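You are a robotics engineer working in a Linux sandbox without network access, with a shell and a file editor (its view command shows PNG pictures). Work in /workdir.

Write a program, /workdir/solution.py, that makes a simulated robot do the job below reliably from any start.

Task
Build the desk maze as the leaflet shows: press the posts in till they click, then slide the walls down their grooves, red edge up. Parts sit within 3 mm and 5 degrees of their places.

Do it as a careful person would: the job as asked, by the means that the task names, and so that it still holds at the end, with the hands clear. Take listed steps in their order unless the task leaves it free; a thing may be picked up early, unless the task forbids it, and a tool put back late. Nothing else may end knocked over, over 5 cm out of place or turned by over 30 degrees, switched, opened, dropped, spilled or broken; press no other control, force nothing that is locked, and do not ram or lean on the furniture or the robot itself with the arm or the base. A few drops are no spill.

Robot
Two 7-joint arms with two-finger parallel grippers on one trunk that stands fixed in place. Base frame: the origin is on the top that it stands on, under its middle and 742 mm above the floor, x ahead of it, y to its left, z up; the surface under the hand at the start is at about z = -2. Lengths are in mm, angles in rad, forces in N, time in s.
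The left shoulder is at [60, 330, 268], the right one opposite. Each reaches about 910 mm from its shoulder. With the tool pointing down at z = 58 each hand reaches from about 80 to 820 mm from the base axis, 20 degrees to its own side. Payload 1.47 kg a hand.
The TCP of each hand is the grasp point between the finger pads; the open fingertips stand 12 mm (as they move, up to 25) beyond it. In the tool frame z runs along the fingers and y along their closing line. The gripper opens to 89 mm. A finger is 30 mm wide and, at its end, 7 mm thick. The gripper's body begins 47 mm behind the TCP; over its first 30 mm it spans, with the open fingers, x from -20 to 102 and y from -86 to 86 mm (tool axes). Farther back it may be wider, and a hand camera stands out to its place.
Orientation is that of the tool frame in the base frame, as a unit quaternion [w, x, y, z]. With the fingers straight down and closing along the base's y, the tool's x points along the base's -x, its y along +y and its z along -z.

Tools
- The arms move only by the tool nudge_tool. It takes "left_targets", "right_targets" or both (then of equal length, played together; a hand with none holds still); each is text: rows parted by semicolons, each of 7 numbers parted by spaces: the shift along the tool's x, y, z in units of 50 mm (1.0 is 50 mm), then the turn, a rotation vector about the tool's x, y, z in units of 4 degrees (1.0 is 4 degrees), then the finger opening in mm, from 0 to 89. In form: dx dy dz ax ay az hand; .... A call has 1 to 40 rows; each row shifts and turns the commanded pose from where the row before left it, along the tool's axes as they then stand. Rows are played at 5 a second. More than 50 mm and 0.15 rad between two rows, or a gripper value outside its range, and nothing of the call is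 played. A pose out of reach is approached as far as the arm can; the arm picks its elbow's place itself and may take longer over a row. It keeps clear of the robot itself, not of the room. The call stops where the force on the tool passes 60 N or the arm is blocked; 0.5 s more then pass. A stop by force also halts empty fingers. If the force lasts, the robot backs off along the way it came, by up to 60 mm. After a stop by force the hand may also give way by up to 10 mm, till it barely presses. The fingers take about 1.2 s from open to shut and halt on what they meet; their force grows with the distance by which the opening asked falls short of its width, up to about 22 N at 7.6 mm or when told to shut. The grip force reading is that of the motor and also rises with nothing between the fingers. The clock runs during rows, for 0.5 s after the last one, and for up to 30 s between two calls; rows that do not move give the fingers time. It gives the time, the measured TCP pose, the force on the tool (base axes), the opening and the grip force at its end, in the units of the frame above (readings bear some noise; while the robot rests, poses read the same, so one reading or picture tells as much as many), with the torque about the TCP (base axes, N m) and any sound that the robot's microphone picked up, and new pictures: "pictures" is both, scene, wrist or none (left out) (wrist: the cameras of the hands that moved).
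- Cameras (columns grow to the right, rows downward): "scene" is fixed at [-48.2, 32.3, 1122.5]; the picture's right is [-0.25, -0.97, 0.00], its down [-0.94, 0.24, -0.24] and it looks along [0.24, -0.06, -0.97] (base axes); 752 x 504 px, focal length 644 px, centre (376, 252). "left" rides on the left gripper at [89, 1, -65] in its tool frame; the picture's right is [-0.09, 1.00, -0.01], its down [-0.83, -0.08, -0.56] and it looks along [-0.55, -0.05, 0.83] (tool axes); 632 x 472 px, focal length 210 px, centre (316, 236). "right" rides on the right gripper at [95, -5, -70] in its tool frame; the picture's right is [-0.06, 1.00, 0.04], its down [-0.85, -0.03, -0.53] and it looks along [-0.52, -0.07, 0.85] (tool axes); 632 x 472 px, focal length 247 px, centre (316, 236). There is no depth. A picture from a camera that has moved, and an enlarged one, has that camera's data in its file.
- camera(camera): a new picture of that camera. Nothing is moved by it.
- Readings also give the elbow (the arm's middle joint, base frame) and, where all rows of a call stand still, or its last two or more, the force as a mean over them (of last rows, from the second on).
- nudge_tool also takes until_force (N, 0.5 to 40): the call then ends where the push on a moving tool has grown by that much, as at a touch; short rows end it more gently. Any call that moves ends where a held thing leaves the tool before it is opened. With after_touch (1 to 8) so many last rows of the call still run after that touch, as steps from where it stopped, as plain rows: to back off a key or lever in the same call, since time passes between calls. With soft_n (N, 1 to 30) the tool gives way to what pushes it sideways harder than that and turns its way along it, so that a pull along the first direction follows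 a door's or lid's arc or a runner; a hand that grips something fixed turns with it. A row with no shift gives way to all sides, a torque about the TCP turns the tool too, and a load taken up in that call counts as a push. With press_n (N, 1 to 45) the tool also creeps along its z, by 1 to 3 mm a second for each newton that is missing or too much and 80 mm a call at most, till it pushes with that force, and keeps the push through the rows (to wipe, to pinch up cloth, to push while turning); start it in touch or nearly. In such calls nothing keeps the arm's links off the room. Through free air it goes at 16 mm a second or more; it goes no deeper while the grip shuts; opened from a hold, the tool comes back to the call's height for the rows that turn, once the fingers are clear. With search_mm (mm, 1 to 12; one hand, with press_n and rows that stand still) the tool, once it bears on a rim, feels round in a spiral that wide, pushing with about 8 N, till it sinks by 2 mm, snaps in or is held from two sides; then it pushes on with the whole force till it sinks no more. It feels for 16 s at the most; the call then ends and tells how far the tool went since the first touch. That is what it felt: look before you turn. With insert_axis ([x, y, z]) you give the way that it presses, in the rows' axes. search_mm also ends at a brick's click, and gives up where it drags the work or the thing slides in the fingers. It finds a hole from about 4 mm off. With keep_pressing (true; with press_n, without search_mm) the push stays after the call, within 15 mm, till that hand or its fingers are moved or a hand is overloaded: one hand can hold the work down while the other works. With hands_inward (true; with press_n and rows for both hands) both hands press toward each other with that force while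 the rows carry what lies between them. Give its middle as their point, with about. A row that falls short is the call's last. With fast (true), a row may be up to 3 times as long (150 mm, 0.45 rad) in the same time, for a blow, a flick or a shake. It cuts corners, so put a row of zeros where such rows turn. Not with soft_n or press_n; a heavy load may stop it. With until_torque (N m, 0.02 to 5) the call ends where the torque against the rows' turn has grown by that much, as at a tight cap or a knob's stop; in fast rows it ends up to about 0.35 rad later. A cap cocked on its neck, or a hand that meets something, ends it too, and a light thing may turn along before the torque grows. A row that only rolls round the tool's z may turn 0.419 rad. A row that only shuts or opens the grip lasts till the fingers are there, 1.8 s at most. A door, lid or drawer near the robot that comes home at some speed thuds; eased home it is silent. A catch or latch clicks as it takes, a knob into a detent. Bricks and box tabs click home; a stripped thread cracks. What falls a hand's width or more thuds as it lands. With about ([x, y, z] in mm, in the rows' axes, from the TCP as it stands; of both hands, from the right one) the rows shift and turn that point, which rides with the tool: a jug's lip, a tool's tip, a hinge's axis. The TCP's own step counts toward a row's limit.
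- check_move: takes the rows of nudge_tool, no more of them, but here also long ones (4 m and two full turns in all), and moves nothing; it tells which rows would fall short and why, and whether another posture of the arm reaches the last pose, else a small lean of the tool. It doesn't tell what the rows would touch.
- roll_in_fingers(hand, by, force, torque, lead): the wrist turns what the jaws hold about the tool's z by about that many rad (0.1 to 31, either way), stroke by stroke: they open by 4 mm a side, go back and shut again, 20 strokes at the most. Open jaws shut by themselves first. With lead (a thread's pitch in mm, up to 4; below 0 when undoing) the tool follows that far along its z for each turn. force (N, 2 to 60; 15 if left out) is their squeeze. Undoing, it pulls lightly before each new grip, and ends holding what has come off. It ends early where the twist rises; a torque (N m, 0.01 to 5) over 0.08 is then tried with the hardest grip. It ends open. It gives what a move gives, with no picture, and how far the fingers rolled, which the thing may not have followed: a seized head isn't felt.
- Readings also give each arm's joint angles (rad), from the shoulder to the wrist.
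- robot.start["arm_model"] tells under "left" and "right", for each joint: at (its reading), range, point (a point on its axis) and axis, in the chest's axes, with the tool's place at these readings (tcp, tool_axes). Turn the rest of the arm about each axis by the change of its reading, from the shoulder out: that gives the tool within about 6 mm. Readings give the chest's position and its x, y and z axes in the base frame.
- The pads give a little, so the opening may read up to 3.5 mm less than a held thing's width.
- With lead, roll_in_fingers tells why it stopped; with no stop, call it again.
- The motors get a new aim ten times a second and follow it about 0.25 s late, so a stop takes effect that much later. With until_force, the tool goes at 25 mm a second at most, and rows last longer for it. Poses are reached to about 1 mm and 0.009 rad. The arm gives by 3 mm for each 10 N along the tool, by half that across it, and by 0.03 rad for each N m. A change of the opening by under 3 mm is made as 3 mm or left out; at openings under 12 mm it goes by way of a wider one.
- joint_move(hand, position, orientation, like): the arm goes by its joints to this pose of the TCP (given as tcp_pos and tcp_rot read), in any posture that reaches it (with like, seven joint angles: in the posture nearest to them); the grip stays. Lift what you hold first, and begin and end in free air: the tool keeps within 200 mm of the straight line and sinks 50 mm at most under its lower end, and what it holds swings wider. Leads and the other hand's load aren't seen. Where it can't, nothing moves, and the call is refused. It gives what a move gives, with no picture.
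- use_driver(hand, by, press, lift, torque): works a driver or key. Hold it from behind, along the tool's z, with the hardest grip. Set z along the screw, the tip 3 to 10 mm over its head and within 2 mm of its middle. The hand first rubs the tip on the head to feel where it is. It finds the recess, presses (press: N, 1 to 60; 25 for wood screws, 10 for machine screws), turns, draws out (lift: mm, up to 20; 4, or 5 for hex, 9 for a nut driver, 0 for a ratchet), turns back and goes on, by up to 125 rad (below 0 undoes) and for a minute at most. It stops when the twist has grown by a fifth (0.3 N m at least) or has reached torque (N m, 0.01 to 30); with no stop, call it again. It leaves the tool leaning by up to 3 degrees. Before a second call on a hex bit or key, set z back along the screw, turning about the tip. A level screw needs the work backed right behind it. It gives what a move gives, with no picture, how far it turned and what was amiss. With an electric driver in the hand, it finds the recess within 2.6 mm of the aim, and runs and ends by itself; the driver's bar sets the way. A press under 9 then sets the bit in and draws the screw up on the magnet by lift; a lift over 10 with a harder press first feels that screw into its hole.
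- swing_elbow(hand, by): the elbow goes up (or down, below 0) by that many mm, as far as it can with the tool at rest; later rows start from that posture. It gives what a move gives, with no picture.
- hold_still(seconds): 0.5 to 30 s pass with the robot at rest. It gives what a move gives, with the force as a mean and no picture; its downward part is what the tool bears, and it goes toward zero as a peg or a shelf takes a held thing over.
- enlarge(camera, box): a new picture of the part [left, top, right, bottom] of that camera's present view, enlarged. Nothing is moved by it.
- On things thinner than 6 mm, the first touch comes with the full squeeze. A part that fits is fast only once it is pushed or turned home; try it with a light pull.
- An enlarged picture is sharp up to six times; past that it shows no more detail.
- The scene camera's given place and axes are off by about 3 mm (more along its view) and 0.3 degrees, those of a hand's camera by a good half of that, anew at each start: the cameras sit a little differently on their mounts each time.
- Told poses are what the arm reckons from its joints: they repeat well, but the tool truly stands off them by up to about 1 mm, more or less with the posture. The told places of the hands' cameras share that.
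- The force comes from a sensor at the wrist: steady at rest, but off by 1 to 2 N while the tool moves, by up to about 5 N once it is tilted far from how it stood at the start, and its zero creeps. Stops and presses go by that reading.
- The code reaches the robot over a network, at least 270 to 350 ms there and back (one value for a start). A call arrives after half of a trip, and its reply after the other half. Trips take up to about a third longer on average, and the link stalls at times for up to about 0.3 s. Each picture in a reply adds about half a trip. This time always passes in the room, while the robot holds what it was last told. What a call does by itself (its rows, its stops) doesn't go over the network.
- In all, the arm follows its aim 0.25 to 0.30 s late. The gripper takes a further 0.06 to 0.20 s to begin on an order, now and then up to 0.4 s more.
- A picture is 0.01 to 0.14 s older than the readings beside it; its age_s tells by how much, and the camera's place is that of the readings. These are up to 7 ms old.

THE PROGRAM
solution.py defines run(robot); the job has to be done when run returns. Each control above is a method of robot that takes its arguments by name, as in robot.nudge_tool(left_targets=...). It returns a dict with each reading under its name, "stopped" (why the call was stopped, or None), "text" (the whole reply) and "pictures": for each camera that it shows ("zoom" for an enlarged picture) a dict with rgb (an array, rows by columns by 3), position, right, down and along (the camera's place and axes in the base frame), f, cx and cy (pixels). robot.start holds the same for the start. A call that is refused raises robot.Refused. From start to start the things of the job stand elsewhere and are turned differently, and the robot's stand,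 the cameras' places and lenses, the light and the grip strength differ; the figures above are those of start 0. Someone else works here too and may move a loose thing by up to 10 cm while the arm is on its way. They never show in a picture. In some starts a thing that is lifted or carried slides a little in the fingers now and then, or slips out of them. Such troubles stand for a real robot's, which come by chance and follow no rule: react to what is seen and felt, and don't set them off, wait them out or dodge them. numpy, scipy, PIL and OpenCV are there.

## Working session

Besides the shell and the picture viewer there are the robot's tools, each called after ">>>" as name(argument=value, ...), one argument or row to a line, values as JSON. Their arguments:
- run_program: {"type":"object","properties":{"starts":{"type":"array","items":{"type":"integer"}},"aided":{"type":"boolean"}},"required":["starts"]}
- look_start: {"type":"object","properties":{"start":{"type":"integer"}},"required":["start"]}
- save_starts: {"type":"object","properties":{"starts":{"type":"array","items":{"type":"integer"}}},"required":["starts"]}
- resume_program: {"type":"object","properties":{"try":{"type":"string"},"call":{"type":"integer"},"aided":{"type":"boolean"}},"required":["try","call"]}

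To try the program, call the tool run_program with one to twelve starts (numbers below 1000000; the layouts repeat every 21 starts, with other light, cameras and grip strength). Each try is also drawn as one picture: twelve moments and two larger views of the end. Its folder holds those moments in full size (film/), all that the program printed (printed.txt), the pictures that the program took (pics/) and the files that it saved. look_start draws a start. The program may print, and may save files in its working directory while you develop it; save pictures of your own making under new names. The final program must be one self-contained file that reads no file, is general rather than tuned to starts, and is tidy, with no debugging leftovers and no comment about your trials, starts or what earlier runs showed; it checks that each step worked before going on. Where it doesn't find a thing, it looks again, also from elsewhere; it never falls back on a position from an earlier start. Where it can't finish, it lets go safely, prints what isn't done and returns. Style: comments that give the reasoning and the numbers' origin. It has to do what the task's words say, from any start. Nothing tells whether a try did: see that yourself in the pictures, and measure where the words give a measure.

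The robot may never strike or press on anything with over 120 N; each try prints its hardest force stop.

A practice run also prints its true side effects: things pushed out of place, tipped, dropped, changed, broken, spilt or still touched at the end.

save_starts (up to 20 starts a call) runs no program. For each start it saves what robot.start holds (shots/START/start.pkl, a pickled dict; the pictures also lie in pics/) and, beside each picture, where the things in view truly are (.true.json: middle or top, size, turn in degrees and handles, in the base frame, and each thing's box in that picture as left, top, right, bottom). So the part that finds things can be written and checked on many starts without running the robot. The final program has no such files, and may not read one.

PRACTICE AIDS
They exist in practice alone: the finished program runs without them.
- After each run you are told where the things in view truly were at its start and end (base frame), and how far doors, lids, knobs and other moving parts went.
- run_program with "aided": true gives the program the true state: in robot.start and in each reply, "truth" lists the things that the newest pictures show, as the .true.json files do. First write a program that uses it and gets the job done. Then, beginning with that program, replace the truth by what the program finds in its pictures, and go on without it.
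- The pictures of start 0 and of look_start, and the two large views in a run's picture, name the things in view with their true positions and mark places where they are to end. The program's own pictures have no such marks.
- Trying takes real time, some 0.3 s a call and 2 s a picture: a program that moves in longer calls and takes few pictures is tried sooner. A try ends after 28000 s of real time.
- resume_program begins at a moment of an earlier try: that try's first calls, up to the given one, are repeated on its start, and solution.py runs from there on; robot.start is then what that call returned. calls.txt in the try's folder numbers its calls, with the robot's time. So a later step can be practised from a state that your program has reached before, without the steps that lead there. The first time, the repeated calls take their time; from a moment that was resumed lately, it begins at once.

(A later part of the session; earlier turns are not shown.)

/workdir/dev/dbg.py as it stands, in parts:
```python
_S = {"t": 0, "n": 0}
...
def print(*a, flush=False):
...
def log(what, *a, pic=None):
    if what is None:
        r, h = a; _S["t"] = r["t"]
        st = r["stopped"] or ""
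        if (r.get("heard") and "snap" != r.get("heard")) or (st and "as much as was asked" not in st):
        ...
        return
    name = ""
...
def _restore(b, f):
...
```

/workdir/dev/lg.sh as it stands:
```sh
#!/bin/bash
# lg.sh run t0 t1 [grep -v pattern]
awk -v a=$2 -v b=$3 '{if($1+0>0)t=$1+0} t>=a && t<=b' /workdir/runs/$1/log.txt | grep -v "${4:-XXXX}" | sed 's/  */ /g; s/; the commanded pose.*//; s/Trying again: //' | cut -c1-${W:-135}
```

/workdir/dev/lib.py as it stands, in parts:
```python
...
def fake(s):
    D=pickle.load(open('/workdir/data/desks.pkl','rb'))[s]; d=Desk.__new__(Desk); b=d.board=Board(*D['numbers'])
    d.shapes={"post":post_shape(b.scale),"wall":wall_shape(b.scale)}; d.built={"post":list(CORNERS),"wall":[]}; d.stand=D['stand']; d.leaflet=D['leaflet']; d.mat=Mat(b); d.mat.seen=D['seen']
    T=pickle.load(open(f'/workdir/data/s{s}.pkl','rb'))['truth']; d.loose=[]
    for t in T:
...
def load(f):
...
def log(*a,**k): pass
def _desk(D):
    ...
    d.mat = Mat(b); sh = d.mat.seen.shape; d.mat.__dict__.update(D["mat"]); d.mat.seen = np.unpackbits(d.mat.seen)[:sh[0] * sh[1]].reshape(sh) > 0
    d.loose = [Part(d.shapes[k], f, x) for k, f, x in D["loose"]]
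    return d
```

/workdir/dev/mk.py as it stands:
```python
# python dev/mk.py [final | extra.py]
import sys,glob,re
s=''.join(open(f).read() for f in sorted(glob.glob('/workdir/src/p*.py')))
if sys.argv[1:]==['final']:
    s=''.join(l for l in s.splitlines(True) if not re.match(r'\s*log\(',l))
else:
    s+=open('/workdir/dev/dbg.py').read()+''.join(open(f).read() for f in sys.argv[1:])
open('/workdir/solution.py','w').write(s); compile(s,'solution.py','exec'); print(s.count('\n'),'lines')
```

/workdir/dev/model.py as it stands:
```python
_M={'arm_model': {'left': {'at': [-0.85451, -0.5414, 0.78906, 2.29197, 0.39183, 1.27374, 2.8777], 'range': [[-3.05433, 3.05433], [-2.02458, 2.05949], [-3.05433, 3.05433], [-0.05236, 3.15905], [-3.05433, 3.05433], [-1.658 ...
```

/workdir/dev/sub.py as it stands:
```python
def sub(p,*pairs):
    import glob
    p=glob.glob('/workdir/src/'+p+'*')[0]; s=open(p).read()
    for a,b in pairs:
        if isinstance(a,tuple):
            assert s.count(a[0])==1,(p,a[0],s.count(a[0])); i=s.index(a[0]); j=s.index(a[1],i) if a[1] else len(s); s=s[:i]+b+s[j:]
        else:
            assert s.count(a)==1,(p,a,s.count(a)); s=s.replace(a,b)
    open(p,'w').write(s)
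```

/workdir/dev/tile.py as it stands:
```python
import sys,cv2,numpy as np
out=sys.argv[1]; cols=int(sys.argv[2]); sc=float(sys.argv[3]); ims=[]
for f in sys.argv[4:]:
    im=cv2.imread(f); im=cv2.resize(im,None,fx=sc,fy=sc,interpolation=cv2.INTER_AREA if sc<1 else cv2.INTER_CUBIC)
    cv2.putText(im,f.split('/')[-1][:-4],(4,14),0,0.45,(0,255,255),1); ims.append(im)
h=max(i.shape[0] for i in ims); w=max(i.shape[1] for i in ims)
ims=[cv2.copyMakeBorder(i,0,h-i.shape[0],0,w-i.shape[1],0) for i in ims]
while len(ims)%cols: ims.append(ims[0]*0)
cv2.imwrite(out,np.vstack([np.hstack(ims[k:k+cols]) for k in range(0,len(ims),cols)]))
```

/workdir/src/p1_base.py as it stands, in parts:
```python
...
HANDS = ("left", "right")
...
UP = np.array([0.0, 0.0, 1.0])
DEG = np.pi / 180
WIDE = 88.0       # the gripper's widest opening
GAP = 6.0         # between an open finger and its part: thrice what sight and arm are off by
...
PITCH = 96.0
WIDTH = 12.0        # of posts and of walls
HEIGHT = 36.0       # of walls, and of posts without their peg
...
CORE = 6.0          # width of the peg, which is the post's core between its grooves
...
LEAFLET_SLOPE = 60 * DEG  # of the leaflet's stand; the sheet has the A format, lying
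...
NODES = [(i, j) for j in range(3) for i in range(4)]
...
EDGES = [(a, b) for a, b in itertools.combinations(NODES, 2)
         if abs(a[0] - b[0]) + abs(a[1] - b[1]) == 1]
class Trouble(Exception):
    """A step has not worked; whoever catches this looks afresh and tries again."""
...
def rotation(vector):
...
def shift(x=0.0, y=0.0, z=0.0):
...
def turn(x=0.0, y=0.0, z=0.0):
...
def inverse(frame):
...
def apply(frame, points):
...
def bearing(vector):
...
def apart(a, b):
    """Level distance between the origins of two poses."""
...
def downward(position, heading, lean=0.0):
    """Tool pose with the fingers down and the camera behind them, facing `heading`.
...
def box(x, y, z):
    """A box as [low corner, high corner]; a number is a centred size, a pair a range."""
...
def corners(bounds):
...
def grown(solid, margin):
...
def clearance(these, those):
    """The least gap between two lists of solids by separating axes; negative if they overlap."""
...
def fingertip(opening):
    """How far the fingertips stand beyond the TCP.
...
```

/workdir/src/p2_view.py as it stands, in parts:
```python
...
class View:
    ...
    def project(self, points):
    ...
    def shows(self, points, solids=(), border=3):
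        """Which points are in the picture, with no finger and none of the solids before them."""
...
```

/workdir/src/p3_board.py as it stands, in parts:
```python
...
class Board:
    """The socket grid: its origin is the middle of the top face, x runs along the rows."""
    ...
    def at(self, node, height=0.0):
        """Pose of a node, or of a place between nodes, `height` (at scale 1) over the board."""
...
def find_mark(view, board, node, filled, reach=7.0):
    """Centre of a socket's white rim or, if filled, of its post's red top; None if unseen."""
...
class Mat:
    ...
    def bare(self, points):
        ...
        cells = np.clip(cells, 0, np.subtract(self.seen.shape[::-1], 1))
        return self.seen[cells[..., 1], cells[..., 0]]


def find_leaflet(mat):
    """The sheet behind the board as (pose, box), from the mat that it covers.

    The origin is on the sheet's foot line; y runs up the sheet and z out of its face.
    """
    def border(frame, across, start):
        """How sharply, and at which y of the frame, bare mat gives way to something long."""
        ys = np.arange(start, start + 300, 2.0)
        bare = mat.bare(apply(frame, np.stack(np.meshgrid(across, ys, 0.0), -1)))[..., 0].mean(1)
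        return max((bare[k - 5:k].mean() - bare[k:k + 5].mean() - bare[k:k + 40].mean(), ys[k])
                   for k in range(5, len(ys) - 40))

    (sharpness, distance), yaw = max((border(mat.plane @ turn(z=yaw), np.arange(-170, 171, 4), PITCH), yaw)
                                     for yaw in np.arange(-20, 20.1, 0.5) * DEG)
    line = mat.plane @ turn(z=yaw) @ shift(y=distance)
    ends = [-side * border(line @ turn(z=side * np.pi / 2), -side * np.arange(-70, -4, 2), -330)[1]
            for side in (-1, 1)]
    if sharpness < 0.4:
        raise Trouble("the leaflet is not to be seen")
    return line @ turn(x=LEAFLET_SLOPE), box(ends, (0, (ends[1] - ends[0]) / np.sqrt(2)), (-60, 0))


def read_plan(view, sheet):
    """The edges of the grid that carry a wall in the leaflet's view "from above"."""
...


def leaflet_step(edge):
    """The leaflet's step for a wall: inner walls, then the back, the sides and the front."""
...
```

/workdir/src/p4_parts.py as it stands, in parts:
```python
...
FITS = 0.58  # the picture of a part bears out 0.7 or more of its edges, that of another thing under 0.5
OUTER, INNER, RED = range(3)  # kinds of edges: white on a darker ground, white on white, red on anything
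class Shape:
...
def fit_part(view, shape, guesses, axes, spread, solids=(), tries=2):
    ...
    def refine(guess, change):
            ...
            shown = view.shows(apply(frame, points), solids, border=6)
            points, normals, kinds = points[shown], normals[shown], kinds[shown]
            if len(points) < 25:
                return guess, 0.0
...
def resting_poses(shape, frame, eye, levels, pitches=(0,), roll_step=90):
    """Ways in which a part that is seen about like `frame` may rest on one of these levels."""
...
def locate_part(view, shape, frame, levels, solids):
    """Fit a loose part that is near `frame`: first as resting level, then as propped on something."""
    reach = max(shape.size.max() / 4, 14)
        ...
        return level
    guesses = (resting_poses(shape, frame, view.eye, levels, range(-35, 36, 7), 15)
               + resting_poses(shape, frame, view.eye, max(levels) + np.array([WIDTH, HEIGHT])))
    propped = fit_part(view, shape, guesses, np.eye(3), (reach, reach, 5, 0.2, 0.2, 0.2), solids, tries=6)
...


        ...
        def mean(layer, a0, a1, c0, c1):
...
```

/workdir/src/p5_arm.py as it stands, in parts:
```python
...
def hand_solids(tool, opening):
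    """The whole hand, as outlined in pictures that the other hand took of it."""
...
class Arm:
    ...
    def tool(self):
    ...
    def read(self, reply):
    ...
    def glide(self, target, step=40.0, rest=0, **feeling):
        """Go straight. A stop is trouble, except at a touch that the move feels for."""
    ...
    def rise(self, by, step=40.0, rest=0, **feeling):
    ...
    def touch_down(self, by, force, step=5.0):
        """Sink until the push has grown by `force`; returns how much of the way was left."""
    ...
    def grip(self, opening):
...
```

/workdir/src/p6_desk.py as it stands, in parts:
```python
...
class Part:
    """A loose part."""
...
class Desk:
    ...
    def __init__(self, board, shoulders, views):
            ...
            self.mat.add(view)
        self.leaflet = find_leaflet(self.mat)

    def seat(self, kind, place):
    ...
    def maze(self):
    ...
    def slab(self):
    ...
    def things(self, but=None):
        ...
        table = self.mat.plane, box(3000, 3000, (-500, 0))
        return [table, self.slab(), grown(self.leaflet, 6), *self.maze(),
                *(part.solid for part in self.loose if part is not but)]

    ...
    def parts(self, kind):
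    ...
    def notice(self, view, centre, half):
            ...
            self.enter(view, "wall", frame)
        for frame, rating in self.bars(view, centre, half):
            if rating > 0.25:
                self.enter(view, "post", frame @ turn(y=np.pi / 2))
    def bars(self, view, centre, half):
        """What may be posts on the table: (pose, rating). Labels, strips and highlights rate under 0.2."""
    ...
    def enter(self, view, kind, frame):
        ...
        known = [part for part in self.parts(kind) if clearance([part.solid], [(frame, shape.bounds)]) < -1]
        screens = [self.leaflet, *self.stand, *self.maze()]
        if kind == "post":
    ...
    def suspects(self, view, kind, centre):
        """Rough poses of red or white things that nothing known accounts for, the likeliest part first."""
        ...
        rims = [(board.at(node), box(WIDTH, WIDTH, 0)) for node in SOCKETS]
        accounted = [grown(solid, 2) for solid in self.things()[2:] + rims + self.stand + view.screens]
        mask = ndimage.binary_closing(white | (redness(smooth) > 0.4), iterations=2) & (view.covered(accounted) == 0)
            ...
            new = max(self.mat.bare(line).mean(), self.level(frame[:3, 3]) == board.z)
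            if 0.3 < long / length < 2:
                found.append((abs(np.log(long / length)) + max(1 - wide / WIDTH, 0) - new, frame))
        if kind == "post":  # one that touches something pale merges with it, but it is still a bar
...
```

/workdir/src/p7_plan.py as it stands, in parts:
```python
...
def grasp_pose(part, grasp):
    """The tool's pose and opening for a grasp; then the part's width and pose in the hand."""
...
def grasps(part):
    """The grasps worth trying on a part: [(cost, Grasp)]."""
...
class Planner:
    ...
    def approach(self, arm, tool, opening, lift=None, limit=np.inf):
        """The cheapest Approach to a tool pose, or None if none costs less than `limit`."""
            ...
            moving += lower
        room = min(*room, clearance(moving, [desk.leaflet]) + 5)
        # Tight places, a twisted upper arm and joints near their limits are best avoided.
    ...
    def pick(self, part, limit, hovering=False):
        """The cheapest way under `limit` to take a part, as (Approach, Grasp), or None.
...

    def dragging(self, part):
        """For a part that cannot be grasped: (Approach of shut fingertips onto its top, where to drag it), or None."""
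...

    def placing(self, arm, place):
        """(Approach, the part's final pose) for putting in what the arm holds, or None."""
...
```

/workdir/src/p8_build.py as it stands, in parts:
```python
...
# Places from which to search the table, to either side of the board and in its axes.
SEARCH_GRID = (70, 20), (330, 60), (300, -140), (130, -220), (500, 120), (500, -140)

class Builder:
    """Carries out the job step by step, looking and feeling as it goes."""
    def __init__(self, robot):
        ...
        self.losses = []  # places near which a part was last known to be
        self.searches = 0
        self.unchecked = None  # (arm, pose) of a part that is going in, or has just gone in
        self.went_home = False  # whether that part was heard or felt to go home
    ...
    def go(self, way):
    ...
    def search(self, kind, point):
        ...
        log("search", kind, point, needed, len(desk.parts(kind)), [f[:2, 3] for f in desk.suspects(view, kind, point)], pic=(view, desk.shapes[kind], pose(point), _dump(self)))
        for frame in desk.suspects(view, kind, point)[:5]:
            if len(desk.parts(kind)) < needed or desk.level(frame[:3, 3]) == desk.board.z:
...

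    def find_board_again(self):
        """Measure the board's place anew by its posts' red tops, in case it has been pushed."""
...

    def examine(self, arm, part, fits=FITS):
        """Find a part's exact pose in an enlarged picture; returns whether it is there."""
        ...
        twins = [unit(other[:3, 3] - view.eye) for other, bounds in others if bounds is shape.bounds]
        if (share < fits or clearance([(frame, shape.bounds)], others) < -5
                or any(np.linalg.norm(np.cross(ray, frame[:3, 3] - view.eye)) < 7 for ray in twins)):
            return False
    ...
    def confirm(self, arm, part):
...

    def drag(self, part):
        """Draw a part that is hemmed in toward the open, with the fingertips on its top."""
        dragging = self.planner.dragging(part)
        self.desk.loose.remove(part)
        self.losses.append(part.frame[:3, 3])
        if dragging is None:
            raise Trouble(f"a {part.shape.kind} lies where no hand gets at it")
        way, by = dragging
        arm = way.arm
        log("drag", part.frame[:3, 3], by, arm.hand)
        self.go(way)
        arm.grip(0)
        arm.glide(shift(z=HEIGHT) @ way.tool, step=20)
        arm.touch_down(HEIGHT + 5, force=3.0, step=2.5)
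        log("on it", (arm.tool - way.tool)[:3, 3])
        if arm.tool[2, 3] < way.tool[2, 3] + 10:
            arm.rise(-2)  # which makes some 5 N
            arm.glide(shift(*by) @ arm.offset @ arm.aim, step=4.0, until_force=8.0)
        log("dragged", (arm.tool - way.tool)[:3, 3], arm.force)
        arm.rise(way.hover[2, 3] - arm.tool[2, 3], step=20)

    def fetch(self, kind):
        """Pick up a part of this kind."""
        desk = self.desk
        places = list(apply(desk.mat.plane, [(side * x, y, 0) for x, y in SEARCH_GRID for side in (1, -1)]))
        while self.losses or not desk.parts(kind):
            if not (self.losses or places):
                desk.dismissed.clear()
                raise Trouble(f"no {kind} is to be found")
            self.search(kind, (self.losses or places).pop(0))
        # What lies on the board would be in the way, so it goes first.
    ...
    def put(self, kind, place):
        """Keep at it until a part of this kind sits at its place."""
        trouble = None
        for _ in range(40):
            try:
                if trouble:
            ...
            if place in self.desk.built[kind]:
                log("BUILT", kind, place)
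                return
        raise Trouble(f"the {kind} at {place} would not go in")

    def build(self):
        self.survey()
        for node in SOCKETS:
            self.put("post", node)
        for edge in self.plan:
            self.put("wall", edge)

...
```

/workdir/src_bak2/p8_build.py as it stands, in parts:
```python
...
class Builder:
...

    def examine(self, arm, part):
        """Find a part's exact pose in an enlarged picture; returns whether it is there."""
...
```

View /workdir/view/a.png

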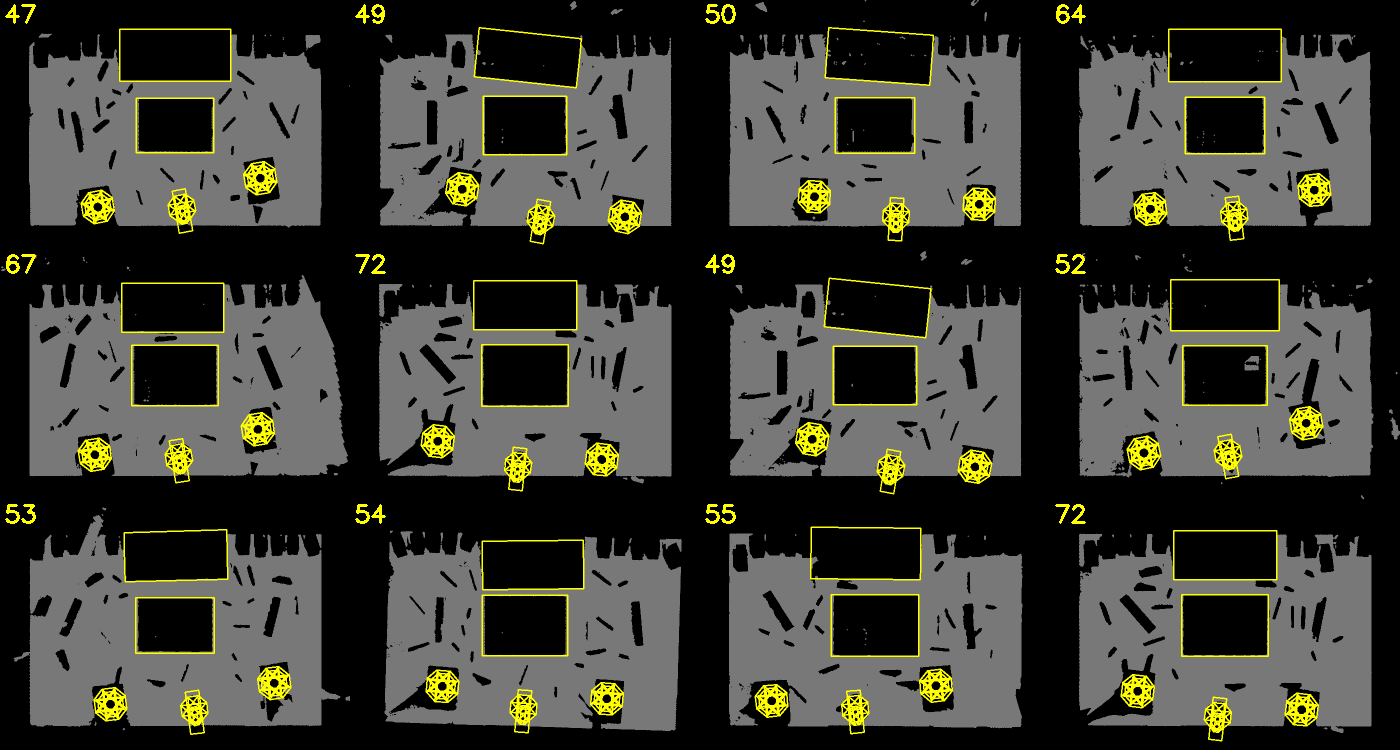

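```bash
cd /workdir/dev; R=../runs/025_start; python tile.py ../view/a.png 3 0.6 ${R}54/d053.jpg ${R}54/d062.jpg $(grep -B1 "no post where" ${R}54/log.txt | head -1 | awk '{print "'${R}'54/"$NF".jpg"}')  $(grep -B1 "no post where" ${R}55/log.txt | head -1 | awk '{print "'${R}'55/"$NF".jpg"}') $(grep -B3 "have missed" ${R}55/log.txt | head -1 | awk '{print "'${R}'55/"$NF".jpg"}') $(grep -B1 "has turned" ${R}53/log.txt | head -1 | awk '{print "'${R}'53/"$NF".jpg"}'); grep -B3 "have missed" ${R}55/log.txt | cut -c1-140;  W=140 ./lg.sh 025_start53 1551 1603; sed -n '/^def find_mark/,/^def calibrate/p' ../src/p3_board.py
```

```text
 570.5 examine post [526.6 -381.8 -1.61] [1.81 -1.74 0.05] [-1.00 0.00 0.00] 0.86 true [-203.7 327.8 25.6] d040
 570.5 take right 0.94 (False,0,0.00,0.00,-15,6.00) 0 
 583.2 gripped -1.10 0.00 12.89 [-0.32 -0.29 -0.46] 
 584.9 !! Trying again: the fingers have missed the post
1551.5 sits 60 1.00 
1551.5 BUILT wall ((1,0),(2,0)) 
1551.5 fetch wall [165.2 283.6 8.90] left 4.45 (False,0,-0.26,-0.21,-10,6.00) 0 [1.68 -1.50 -0.95 2.91 -0.78 1.93 1.22] 
1564.0 examine wall [166.9 283.6 8.93] [-0.26 -0.23 0.04] [-0.00 0.00 1.00] 0.76 true [-0.90 0.40 0.10] d102
1564.0 take left 4.42 (False,0,-0.26,-0.21,-10,6.00) 0 
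1578.8 gripped -0.08 11.50 11.52 [-0.19 -0.02 -0.21] 
1585.0 inspect wall [0.12 -0.09 -0.00] [-0.00 -0.02 -0.05] 0.00 true [7.50 0.30 6.20] d103
1585.0 SLID wall [5.49 -0.29 3.85] [-0.06 30.9 0.08] 0.76 true [2.10 0.50 2.40] d104
1585.0 !! the wall has turned in the fingers
1588.7 set down [350.9 -170.9 59.0] 
def find_mark(view, board, node, filled, reach=7.0):
    """Centre of a socket's white rim or, if filled, of its post's red top; None if unseen."""
    plane = board.at(node, HEIGHT - CAP / 2 if filled else 0.0)
    step = 0.2 * board.scale
    size = 32 if filled else 45  # in steps; a post's pattern ends short of the walls beside it
    image, to_base = view.flattened(plane, size * step + reach, step)
    x, y = np.abs(np.mgrid[-size:size + 1, -size:size + 1]) * 0.2
    outer, inner = np.maximum(x, y), np.minimum(x, y)
    if filled:  # the core and the four ribs make five red squares
        pattern = (outer <= CORE / 2) | ((inner >= CORE / 2) & (outer <= WIDTH / 2))
        image = np.clip(redness(image), 0.15, 0.6)
    else:
        pattern = (outer > CORE / 2 + 0.3) & (outer <= WIDTH / 2)
        image = np.sqrt(image.mean(2))
    blur = max(0.7 / view.pixels_per_mm(plane[:3, 3]) / step, 1.0)
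    pattern = cv2.GaussianBlur(pattern.astype(np.float32), (0, 0), blur)
    cell, score = peak(cv2.matchTemplate(image, pattern, cv2.TM_CCOEFF_NORMED))
    place = to_base(cell + size)
    whole = view.shows(place + corners(box(WIDTH + 3, WIDTH + 3, 0)) @ plane[:3, :3].T).all()
    return place if score > 0.72 and whole else None


def calibrate(views, board, touched):
```

View /workdir/view/a.png

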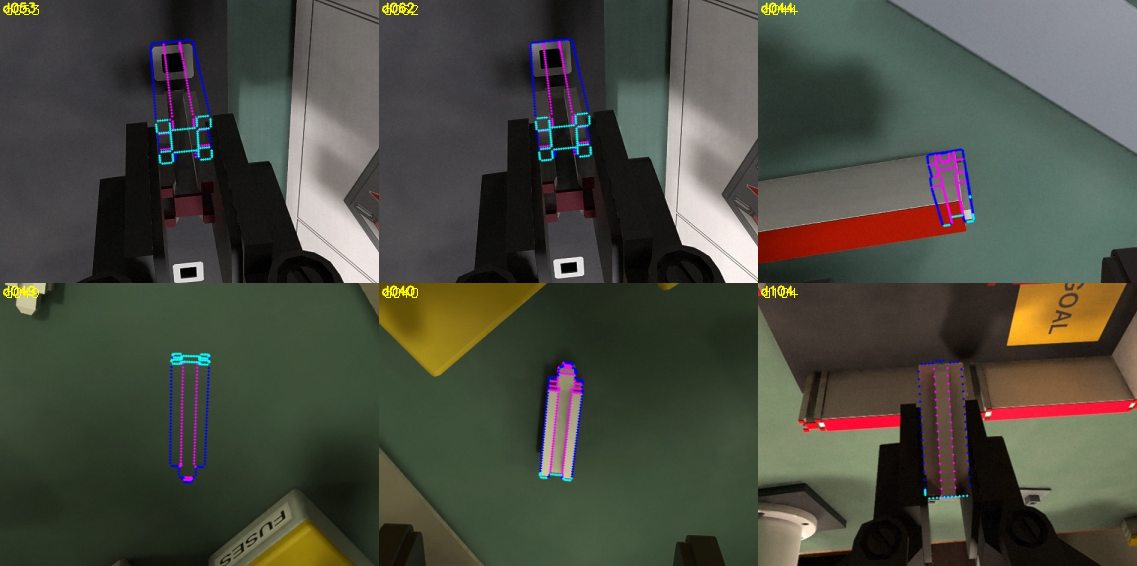

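```bash
cd /workdir/dev; cat > ed.py <<'EOF'
from sub import sub
sub('p3',
('''        pattern = (outer > CORE / 2 + 0.3) & (outer <= WIDTH / 2)
        image = np.sqrt(image.mean(2))
''','''        pattern = (outer <= WIDTH / 2) - 1.6 * (outer <= CORE / 2 + 0.3)  # the hole is darker still than the board
        image = np.log(image.mean(2) + 8)
'''),
('''    cell, score = peak(cv2.matchTemplate(image, pattern, cv2.TM_CCOEFF_NORMED))
''','''    if not filled:  # less what varies slowly, such as the hand's shadow
        image, pattern = (layer - cv2.GaussianBlur(layer, (0, 0), 12) for layer in (image, pattern))
    cell, score = peak(cv2.matchTemplate(image, pattern, cv2.TM_CCOEFF_NORMED))
'''),
(('def find_leaflet','def read_plan'),'''def find_leaflet(mat):
    """The sheet behind the board as (pose, box), from the mat that it covers.

    The origin is on the sheet's foot line; y runs up the sheet and z out of its face.
    """
    sharpness, line = mat.front(np.arange(-170, 171, 4))
    ends = [-side * mat.border(line @ turn(z=side * np.pi / 2), -side * np.arange(-70, -4, 2), -330)[1]
            for side in (-1, 1)]
    if sharpness < 0.4:
        raise Trouble("the leaflet is not to be seen")
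    return line @ turn(x=LEAFLET_SLOPE), box(ends, (0, (ends[1] - ends[0]) / np.sqrt(2)), (-60, 0))


def find_back(mat):
    """Solids for the row of small boxes at the back of the table, and for the room's wall behind it."""
    line = mat.front(np.r_[-540:-270:4, 270:540:4])[1]
    return [(line, box(3000, (0, 100), (0, 60))), (line, box(3000, (90, 500), (0, 1500)))]


'''),
('''        return self.seen[cells[..., 1], cells[..., 0]]
''','''        return self.seen[cells[..., 1], cells[..., 0]]

    def border(self, frame, across, start):
        """How sharply, and at which y of the frame, bare mat gives way to something that spans these x."""
        ys = np.arange(start, start + 360, 2.0)
        bare = self.bare(apply(frame, np.stack(np.meshgrid(across, ys, 0.0), -1)))[..., 0].mean(1)
        return max((bare[k - 5:k].mean() - bare[k:k + 5].mean() - bare[k:k + 40].mean() + bare[k - 20:k].mean(), ys[k])
                   for k in range(20, len(ys) - 40))

    def front(self, across):
        """The sharpest such border behind the board, however turned: its sharpness, and a pose with x along it."""
        (sharpness, distance), yaw = max((self.border(self.plane @ turn(z=yaw), across, PITCH - 30), yaw)
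                                         for yaw in np.arange(-20, 20.1, 0.5) * DEG)
        return sharpness, self.plane @ turn(z=yaw) @ shift(y=distance)
'''.replace(" + bare[k - 20:k].mean(), ys[k])",", ys[k])").replace("max((bare[k - 5:k].mean() -","max((2 * bare[k - 5:k].mean() -").replace("range(20, len","range(5, len").replace("PITCH - 30","PITCH").replace("start + 360","start + 320")))
sub('p3',('if sharpness < 0.4:','if sharpness < 0.9:'))
sub('p4',
('''            points, normals, kinds = points[shown], normals[shown], kinds[shown]
''','''            columns, rows = view.project(apply(frame, points[shown])).round().astype(int).T
            shown[shown] = (kinds[shown] != INNER) | (view.rgb[rows, columns, 0] < 246)  # lost in the glare
            points, normals, kinds = points[shown], normals[shown], kinds[shown]
'''),
('''first as resting level, then as propped on something."""''','''first as lying level; then as propped, raised or on its end."""'''),
('''    guesses = (resting_poses(shape, frame, view.eye, levels, range(-35, 36, 7), 15)
''','''    guesses = (resting_poses(shape, frame, view.eye, levels, (*range(-35, 36, 7), 90), 15)
'''))
sub('p6',
('''        self.leaflet = find_leaflet(self.mat)
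''','''        self.leaflet, self.back = find_leaflet(self.mat), find_back(self.mat)
'''),
('grown(self.leaflet, 6), *self.maze(),','grown(self.leaflet, 6), *self.back, *self.maze(),'),
('''        for frame, rating in self.bars(view, centre, half):
            if rating > 0.25:''','''        for frame, rating in self.bars(view, centre, half) if len(self.built["post"]) < len(NODES) else ():
            if rating > 0.25:'''),
('screens = [self.leaflet, *self.stand, *self.maze()]','screens = [self.leaflet, *self.back, *self.stand, *self.maze()]'),
('''            if 0.3 < long / length < 2:
''','''            on_desk = new or self.mat.bare(apply(frame, corners(box(long + 30, wide + 30, 0)))).mean() > 0.5
            if 0.3 < long / length < 2 and on_desk and view.shows(frame[:3, 3], self.back).all():
'''),
('self.things()[2:] + rims + self.stand + view.screens]','self.things()[2:] + rims + self.stand + view.screens]'))
sub('p7',
('''clearance(moving, [desk.leaflet]) + 5)''','''clearance(moving, [desk.leaflet, *desk.back]) + 5)'''),
(('    def dragging','    def placing'),'''    def escapes(self, part):
        """Straight ways by which a part can slide, if possible to where it can be grasped: [(cost, number, way)]."""
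        desk, level = self.desk, self.desk.level(part.frame[:3, 3])
        things = desk.things(but=part)[1:] + desk.stand
        core = grown(part.solid, -2.5)[1]  # so thinned, it touches neither what it rests on nor what it leans against
        tightest = min(clearance([(part.frame, core)], things), 0) - 0.5
        plain = [grasp for cost, grasp in grasps(part) if cost < 1.1 and grasp.gap == GAP and not grasp.lean]
        ways = []
        for number in range(24):
            step, cost = desk.board.frame[:3, :3] @ rotation((0, 0, number * 15 * DEG))[:, 0] * 15, 0
            for way in np.outer(range(1, 28), step):
                moved = Part(part.shape, shift(*way) @ part.frame)
                if clearance([(moved.frame, core)], things) < tightest:
                    break
                # Where the mat has never been seen bare, something may stand that must not be pushed.
                cost += 1 + 12 * (level == desk.board.table) * (~desk.mat.bare(apply(moved.frame, corners(core)))).mean()
                room = max(clearance(hand_solids(*grasp_pose(moved, grasp)[:2]), things[level == desk.board.z:])
                           for grasp in plain)
                ways.append((cost + 10 * part.failures[number] + 60 * (room < 1) - min(room, 12) / 2, number, way))
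        return sorted(ways, key=lambda way: way[0])

    def dragging(self, part):
        """For a part that cannot be grasped: (Approach of shut fingertips onto its top, where to drag it), or None."""
        things = self.desk.things(but=part)[1:]
        top = part.frame[:3, 3] + UP * (part.shape.bounds[1] / np.abs(part.frame[2, :3]).clip(0.01)).min()
        headings = [bearing(axis) + k * np.pi / 2 for k in range(4)
                    for axis in (part.frame[:, part.shape.size.argmax()], self.desk.board.frame[:, 0])]
        tools = [downward(top, heading, lean) @ shift(z=-fingertip(0))
                 for lean in (0, 0.3, -0.3, 0.6, -0.6) for heading in headings]
        firsts = [self.approach(arm, tool, 0, limit=3) for tool in tools for arm in self.arms.values()
                  if clearance(hand_solids(tool, 0), things) > 0]
        for (_, number, way), first in itertools.product(self.escapes(part), filter(None, firsts)):
            swept = [solid for k in np.linspace(0, 1, 12) for solid in hand_solids(shift(*k * way) @ first.tool, 0)]
            if clearance(swept, things) > 0 and self.approach(first.arm, shift(*way) @ first.tool, 0, limit=3):
                part.failures[number] += 1  # should it take more drags, they go other ways
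                return first._replace(rest=-1), way
        return None

'''))
sub('p8',
('SEARCH_GRID = (70, 20), (330, 60),','SEARCH_GRID = (70, -20), (110, 150), (330, 60),'),
('''        self.searches = 0
''','''        self.searches = self.sweeps = 0  # of single places, and of the whole table in vain
        self.let_downs = []  # poses of suspects that were no parts
'''),
(('''        for frame in desk.suspects(view, kind, point)[:5]''','''    def find_board_again'''),
'''        suspects = [frame for frame in desk.suspects(view, kind, point)
                    if sum(apart(frame, other) < 12 for other in self.let_downs) < 2 + self.sweeps]
        for frame in suspects[:4]:
            if len(desk.parts(kind)) < needed or desk.level(frame[:3, 3]) == desk.board.z:
                part = Part(desk.shapes[kind], frame)
                if self.examine(arm, part):
                    desk.loose.append(part)
                else:
                    self.let_downs.append(frame)

'''),
('def examine(self, arm, part, fits=FITS):','def examine(self, arm, part):'),
('''        if (share < fits or clearance([(frame, shape.bounds)], others) < -5
''','''        if (share < FITS or view.shows(apply(frame, shape.points), others + desk.stand).mean() < 0.4
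                or clearance([(frame, shape.bounds)], others) < -8
'''),
(('    def drag(','    def fetch'),'''    def drag(self, part):
        """Draw a part that is hemmed in toward the open, with the fingertips on its top."""
        dragging = self.planner.dragging(part)
        if dragging is None:
            self.desk.loose.sort(key=lambda other: other is part)  # the others go first
            raise Trouble(f"a {part.shape.kind} lies where no hand gets at it")
        way, by = dragging
        arm, legs = way.arm, int(np.linalg.norm(by) / 70) + 1
        log("drag", part.frame[:3, 3], by, arm.hand)
        self.go(way)
        arm.grip(0)
        arm.glide(shift(z=HEIGHT) @ way.tool, step=20)
        for _ in range(legs):  # the height is felt anew for each leg
            arm.touch_down(arm.tool[2, 3] - way.tool[2, 3] + 5, force=3.0, step=2.5)
            begin = arm.tool
            if begin[2, 3] > way.tool[2, 3] + 12:
                break
            arm.rise(-2)  # which makes some 5 N
            arm.glide(shift(*by / legs) @ arm.offset @ arm.aim, step=4.0, until_force=8.0)
            part.frame = shift(*(arm.tool - begin)[:2, 3]) @ part.frame
            log("dragged", (arm.tool - way.tool)[:3, 3], arm.force)
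            arm.rise(6)
            if apart(arm.tool, begin) < np.linalg.norm(by) / legs - 4:
                break
        arm.rise(way.hover[2, 3] - arm.tool[2, 3], step=20)
        arm.grip(WIDE)
        self.confirm(arm, part)

'''),
('''                desk.dismissed.clear()
''','''                desk.dismissed.clear()
                self.sweeps += 1
'''),
('''        trouble = None
        for _ in range(40):
''','''        trouble, self.sweeps = None, 0
        for _ in range(50):
'''),
('''                log("BUILT", kind, place)
                return
''','''                log("BUILT", kind, place)
                return
            if self.sweeps > 3:
                break
'''),
('''            self.put("post", node)
''','''            self.put("post", node)
        self.desk.loose, self.let_downs = self.desk.parts("wall"), []  # what else was taken for a post is none
'''))
s=open('dbg.py').read()
s=s.replace('''    d.loose = [Part''','''    d.back = find_back(d.mat); d.loose = [Part''').replace('''_S["t"] = r["t"]
''','''_S["t"] = r["t"]; _S.setdefault("t0", r["t"])
        if r["t"] - _S["t0"] > _S.get("cap", 3000): raise RuntimeError("time cap")
''')
open('dbg.py','w').write(s)
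s=open('lib.py').read().replace('''    d.loose = [Part''','''    d.back = find_back(d.mat); d.loose = [Part''').replace("d.mat.seen=D['seen']\n","d.mat.seen=D['seen']; d.back=find_back(d.mat)\n"); open('lib.py','w').write(s)
EOF
python ed.py; python mk.py; python chk.py; cat > t21.py <<'EOF'
exec(open('lib.py').read())
for s in range(21,42):
    d,pl=fake(s); L=find_leaflet(d.mat); B=inverse(d.mat.plane)@d.back[0][0]
    print(s,'%.1f %.0f %.0f'%(apart(L[0],d.leaflet[0]),*(L[1]-d.leaflet[1])[:,0]),'%.2f'%d.mat.front(np.arange(-170,171,4))[0],'back %.0f %.1f'%(B[1,3],bearing(B[:,0])/DEG),'%.0f'%clearance([p.solid for p in d.loose],d.back),end=' | ')
_pk=peak; sc=[]
def peak(x): r=_pk(x); sc.append(round(float(r[1]),2)); return r
for n in (53,56,59,62):
    v,sh,fr,what,rest=load('../runs/025_start54/d0%d.pkl'%n); b=Board(325.7,19,10.2,bearing(fr[:,0]),sh.bounds[1,2]/18); print(find_mark(v,b,(1,2),False),find_mark(v,b,(1.2,1.8),False))
print(sc)
for f in ('52/d016','52/d021','53/d105','53/d425'):
    v,sh,fr,what,rest=load(f'../runs/025_start{f}.pkl'); t=time.time(); F,s=locate_part(v,sh,rest[0],rest[2],rest[3]); print(f,F[:3,3],F[2,:3],s,v.shows(apply(F,sh.points),rest[3]).mean(),time.time()-t)
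EOF
python t21.py
```

```text
2102 lines
unused globals ['_restore']
unknown attrs ['HALF', 'Refused', 'STEP', '_replace', 'arm', 'askew', 'camera', 'check_move', 'endwise', 'enlarge', 'format_exc', 'gap', 'hover', 'joint_move', 'lean', 'loads', 'nudge_tool', 'start', 'x']
unused defs ['__getattr__', '__init__', '_restore', 'truth']
long lines [1314, 2049, 2051, 2060, 2063, 2067, 2085, 2086, 2088, 2090, 2101]
21 0.0 0 0 1.91 back 272 0.5 27 | 22 0.0 0 2 1.88 back 274 0.5 30 | 23 1.4 2 2 1.84 back 274 0.5 30 | 24 0.0 -4 0 1.86 back 276 -0.0 12 | 25 0.0 0 0 1.85 back 278 0.0 28 | 26 0.0 -2 0 1.93 back 266 1.0 12 | 27 1.7 -4 -2 1.91 back 270 0.5 21 | 28 0.0 -4 0 1.90 back 260 2.0 30 | 29 0.0 0 2 1.91 back 272 0.5 19 | 30 1.6 2 2 1.65 back 270 0.5 30 | 31 0.0 -2 0 1.98 back 272 -0.0 30 | 32 0.0 0 0 1.86 back 276 -0.0 30 | 33 0.0 -2 0 1.92 back 274 -1.0 30 | 34 0.0 0 0 1.87 back 274 -0.0 9 | 35 0.0 -2 2 1.85 back 274 1.0 29 | 36 2.0 -2 0 1.85 back 274 0.5 30 | 37 0.0 -4 2 1.93 back 278 1.0 30 | 38 0.0 -2 0 1.93 back 268 0.5 19 | 39 2.0 -32 0 1.81 back 276 0.0 28 | 40 0.0 -2 0 1.88 back 286 -1.0 30 | 41 0.0 -4 0 1.82 back 276 0.5 30 | [422.53  75.86  10.2 ] None
[422.34  75.63  10.2 ] None
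[422.5   75.79  10.2 ] None
[422.42  75.76  10.2 ] None
[0.9, 0.24, 0.9, 0.23, 0.9, 0.23, 0.9, 0.23]
52/d016 [414.77  30.99  15.64] [-1.  0.  0.] 0.6406238663877353 1.0 5.105525493621826
52/d021 [  44.61 -437.18   -0.88] [-1.  0.  0.] 0.8420066092750296 1.0 0.31964564323425293
53/d105 [ 351.66 -197.18   35.64] [-1. -0.  0.] 0.8219798429643476 1.0 2.18159818649292
53/d425 [651.71 253.03  24.91] [-0.56  0.83 -0.04] 0.7155199357125919 0.3914027149321267 2.65981125831604
```

```bash
cd /workdir/dev; cat > t22.py <<'EOF'
exec(open('lib.py').read())
rng=np.random.default_rng(1)
print([int(np.ptp(find_leaflet(fake(s)[0].mat)[1][:,0])) for s in range(21,42)])
for s in eval(sys.argv[1]):
    d,pl=fake(s); d.built['post']=list(NODES); d.built['wall']=[e for e in EDGES if leaflet_step(e)==4]; d.loose=d.parts('wall')[::2]; sc=d.board.scale
    for _ in range(300):
        p=Part(d.shapes['wall'],d.mat.plane@shift(rng.uniform(-140,140),rng.uniform(120,170),6*sc)@turn(z=rng.uniform(-.3,.3))@turn(x=np.pi/2*rng.choice((-1,1))))
        if clearance([p.solid],[d.slab(),d.leaflet]+[q.solid for q in d.loose])>0: break
    else: print(s,'no room'); continue
    d.loose.append(p); t=time.time(); out=''
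    for k in range(4):
        c=pl.pick(p,20)
        if c: out+=' pick %.1f'%c[0].cost; break
        r=pl.dragging(p)
        if not r: out+=' NONE'; break
        out+=' %s %s'%(r[0].arm.hand,(r[1]@d.board.frame[:3,:2]).round()); p.frame=shift(*r[1])@p.frame
    print(s,out,'%.0fs'%(time.time()-t),flush=True)
EOF
timeout 550 python t22.py "range(21,42,2)" > o1.txt & timeout 550 python t22.py "range(22,42,2)" > o2.txt; wait; cat o1.txt; tail -n+2 o2.txt
```

```text
[408, 452, 414, 418, 406, 442, 406, 410, 426, 408, 440, 408, 406, 434, 430, 422, 454, 406, 458, 400, 454]
21 no roomTraceback (most recent call last):
  File "/workdir/dev/t22.py", line 14, in <module>
    r=pl.dragging(p)
  File "/workdir/src/p7_plan.py", line 215, in dragging
    for (_, number, way), first in itertools.product(self.escapes(part), filter(None, firsts)):
                                                     ~~~~~~~~~~~~^^^^^^
  File "/workdir/src/p7_plan.py", line 200, in escapes
    room = max(clearance(hand_solids(*grasp_pose(moved, grasp)[:2]), things[level == desk.board.z:])
               for grasp in plain)
  File "/workdir/src/p7_plan.py", line 200, in <genexpr>
    room = max(clearance(hand_solids(*grasp_pose(moved, grasp)[:2]), things[level == desk.board.z:])
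                                                                     ~~~~~~^^^^^^^^^^^^^^^^^^^^^^^^
TypeError: slice indices must be integers or None or have an __index__ method
Traceback (most recent call last):
  File "/workdir/dev/t22.py", line 14, in <module>
    r=pl.dragging(p)
  File "/workdir/src/p7_plan.py", line 215, in dragging
    for (_, number, way), first in itertools.product(self.escapes(part), filter(None, firsts)):
                                                     ~~~~~~~~~~~~^^^^^^
  File "/workdir/src/p7_plan.py", line 200, in escapes
    room = max(clearance(hand_solids(*grasp_pose(moved, grasp)[:2]), things[level == desk.board.z:])
  File "/workdir/src/p7_plan.py", line 200, in <genexpr>
    room = max(clearance(hand_solids(*grasp_pose(moved, grasp)[:2]), things[level == desk.board.z:])
                                                                     ~~~~~~^^^^^^^^^^^^^^^^^^^^^^^^
TypeError: slice indices must be integers or None or have an __index__ method
```

```bash
cd /workdir/dev; cat > ed.py <<'EOF'
from sub import sub
sub('p7',('''        desk, level = self.desk, self.desk.level(part.frame[:3, 3])
''','''        desk = self.desk
        on_table = int(desk.level(part.frame[:3, 3]) == desk.board.table)
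'''),('12 * (level == desk.board.table) *','12 * on_table *'),('things[level == desk.board.z:]','things[1 - on_table:]'))
EOF
python ed.py; timeout 550 python t22.py "range(21,42,2)" > o1.txt & timeout 550 python t22.py "range(22,42,2)" > o2.txt; wait; tail -qn+2 o1.txt o2.txt
```

```text
21 no room
23  left [105.   0.] pick 2.7 2s
25  left [180.  -0.] pick 2.8 2s
27  left [-32. -32.] pick 3.7 2s
29  left [-165.    0.] pick 3.7 2s
31  left [-120.    0.] pick 4.6 2s
33 no room
35  left [-13.  -8.] left [255.  -0.] pick 2.8 4s
37  left [ -0. -15.] left [360.   0.] pick 2.8 4s
39  left [150.   0.] pick 2.8 2s
41  left [-120.    0.] pick 3.6 2s
22  left [-165.    0.] pick 3.8 2s
24  left [180.  -0.] pick 2.8 2s
26  left [210.   0.] pick 2.8 2s
28  left [-43. -12.] pick 3.6 2s
30  left [-285.    0.] pick 5.6 3s
32  left [-87. -23.] pick 3.7 2s
34  right [60. -0.] pick 2.6 2s
36  left [-105.    0.] pick 3.7 2s
38  left [ 87. -23.] pick 2.7 2s
40  left [300.   0.] pick 2.8 2s
```

```bash
cd /workdir/dev; cat > e12.py <<'EOF'

_run0=_run
def _run(robot):
    import os,glob
    robot.start.update({k:v for k,v in _M.items() if k not in robot.start})
    r=robot.hold_still(seconds=0.5); robot.start.update(r); _S["cap"]=900
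    s=os.getcwd().split('_')[-1]
    f=min((f for f in glob.glob('/workdir/runs/*_%s/state*.pkl'%s)),key=lambda f:(abs(int(f[-8:-4])+1-r['t'])>2,-int(f.split('/')[-2][:3]) if abs(int(f[-8:-4])+1-r['t'])<=2 else abs(int(f[-8:-4])-r['t'])))
    print(f,r['t'],flush=True)
    def survey(self): _restore(self,f); [self.desk.mat.tints.setdefault(h,list(self.desk.mat.tints.values())[0]) for h in HANDS]
    Builder.survey=survey
    _run0(robot)
EOF
cat > at.py <<'EOF'
# at.py run [t]: call number at the last BUILT before t
import sys
r='/workdir/runs/'+sys.argv[1]; T=float(sys.argv[2]) if sys.argv[2:] else 1e9
t=max(float(l.split()[0]) for l in open(r+'/log.txt') if ' BUILT ' in l and float(l.split()[0])<=T)
print(sys.argv[1],t,[l.strip() for l in open(r+'/calls.txt') if l[0].isdigit() and abs(float(l.split()[1])-t)<0.11][:1])
EOF
for s in 72 55 49 53 52; do python at.py 025_start$s; done; python mk.py model.py e12.py
```

```text
025_start72 1764.2 ['877 1764.2 s nudge_tool']
025_start55 1470.5 ['770 1470.5 s nudge_tool']
025_start49 1430.6 ['780 1430.6 s nudge_tool']
025_start53 1551.5 ['838 1551.5 s nudge_tool']
025_start52 922.6 ['441 922.6 s nudge_tool']
2117 lines
```

>>> resume_program(
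  try="025_start55",
  call=770,
)

```text
start 55: the program crashed; ended at 2393 s after 306 calls; force stops 0; side effects: none; picture: runs/026_start55/film.png
truly, at the start (base frame, mm): short wall middle [121.0, -46.0, 11.0], turned 2.0 degrees; short wall middle [205.0, -348.0, 11.0], turned -100.0 degrees; short wall middle [166.0, 93.0, 11.0], turned -75.0 degrees; short wall middle [298.0, -352.0, 11.0], turned 176.0 degrees; short wall middle [79.0, 228.0, 11.0], turned -140.0 degrees; short wall middle [322.0, -406.0, 11.0], turned -157.0 degrees; short wall middle [484.0, -6.0, 11.0], turned 80.0 degrees; short wall middle [81.0, -205.0, 11.0], turned 89.0 degrees; short wall middle [366.0, 152.0, 11.0], turned 151.0 degrees; short wall middle [132.0, -148.0, 11.0], turned 86.0 degrees; short wall middle [536.0, 122.0, 11.0], turned -2.0 degrees; short wall middle [451.0, -489.0, 11.0], turned -4.0 degrees; grooved post middle [327.0, 118.0, -2.0], turned 24.0 degrees; grooved post middle [442.0, 103.0, -2.0], turned -52.0 degrees; grooved post middle [339.0, 338.0, -2.0], turned 44.0 degrees; grooved post middle [280.0, 239.0, -2.0], turned -136.0 degrees
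truly, at the end (base frame, mm): short wall middle [413.0, -220.0, 28.0], turned -95.0 degrees; short wall middle [384.0, 41.0, 28.0], turned -5.0 degrees; short wall middle [366.0, -165.0, 28.0], turned -5.0 degrees; short wall middle [273.0, -53.0, 28.0], turned 175.0 degrees; short wall middle [254.0, -257.0, 28.0], turned -5.0 degrees; short wall middle [432.0, -15.0, 28.0], turned -95.0 degrees; short wall middle [282.0, 50.0, 28.0], turned 175.0 degrees; short wall middle [356.0, -267.0, 28.0], turned -5.0 degrees; short wall middle [422.0, -117.0, 28.0], turned 85.0 degrees; short wall middle [475.0, -197.0, 5.0], turned 90.0 degrees; short wall middle [536.0, 122.0, 11.0], turned -2.0 degrees; short wall middle [460.0, -275.0, -2.0], turned 81.0 degrees; grooved post middle [324.0, -57.0, 24.0], turned 175.0 degrees; grooved post middle [427.0, -66.0, 24.0], turned 175.0 degrees; grooved post middle [334.0, 46.0, 24.0], turned 175.0 degrees; grooved post middle [306.0, -262.0, 24.0], turned 175.0 degrees
Traceback (most recent call last):
  File "solution.py", line 2081, in run
    try: _run(R())
         ~~~~^^^^^
  File "solution.py", line 2117, in _run
    _run0(robot)
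    ~~~~~^^^^^^^
  File "solution.py", line 2022, in run
    builder.build()
    ~~~~~~~~~~~~~^^
  File "solution.py", line 2004, in build
    self.put("wall", edge)
    ~~~~~~~~^^^^^^^^^^^^^^
  File "solution.py", line 2098, in _put2
    _put(self, kind, place); pickle.dump(_dump(self), open("state%04d.pkl" % _S["t"], "wb"))
    ~~~~^^^^^^^^^^^^^^^^^^^
  File "solution.py", line 1987, in put
    self.advance(kind, place)
    ~~~~~~~~~~~~^^^^^^^^^^^^^
  File "solution.py", line 1950, in advance
    self.fetch(kind)
    ~~~~~~~~~~^^^^^^
  File "solution.py", line 1725, in fetch
    self.search(kind, (self.losses or places).pop(0))
    ~~~~~~~~~~~^^^^^^^^^^^^^^^^^^^^^^^^^^^^^^^^^^^^^^
  File "solution.py", line 1575, in search
    arm = self.look_over(point)
  File "solution.py", line 1568, in look_over
    self.go(way)
    ~~~~~~~^^^^^
  File "solution.py", line 1469, in go
    self.rest(self.arms[OTHER[way.arm.hand]], way.rest)
    ~~~~~~~~~^^^^^^^^^^^^^^^^^^^^^^^^^^^^^^^^^^^^^^^^^^
  File "solution.py", line 1466, in rest
    self.travel(arm, tool, joints)
    ~~~~~~~~~~~^^^^^^^^^^^^^^^^^^^
  File "solution.py", line 1459, in travel
    arm.swing(end, last)
    ~~~~~~~~~^^^^^^^^^^^
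  File "solution.py", line 887, in swing
    while not leg(inverse(self.offset) @ target, joints):
              ~~~^^^^^^^^^^^^^^^^^^^^^^^^^^^^^^^^^^^^^^^
  File "solution.py", line 880, in leg
    log(None, reply, self.hand)
    ~~~^^^^^^^^^^^^^^^^^^^^^^^^
  File "solution.py", line 2047, in log
    if r["t"] - _S["t0"] > _S.get("cap", 3000): raise RuntimeError("time cap")
                                                ^^^^^^^^^^^^^^^^^^^^^^^^^^^^^^
RuntimeError: time cap
```

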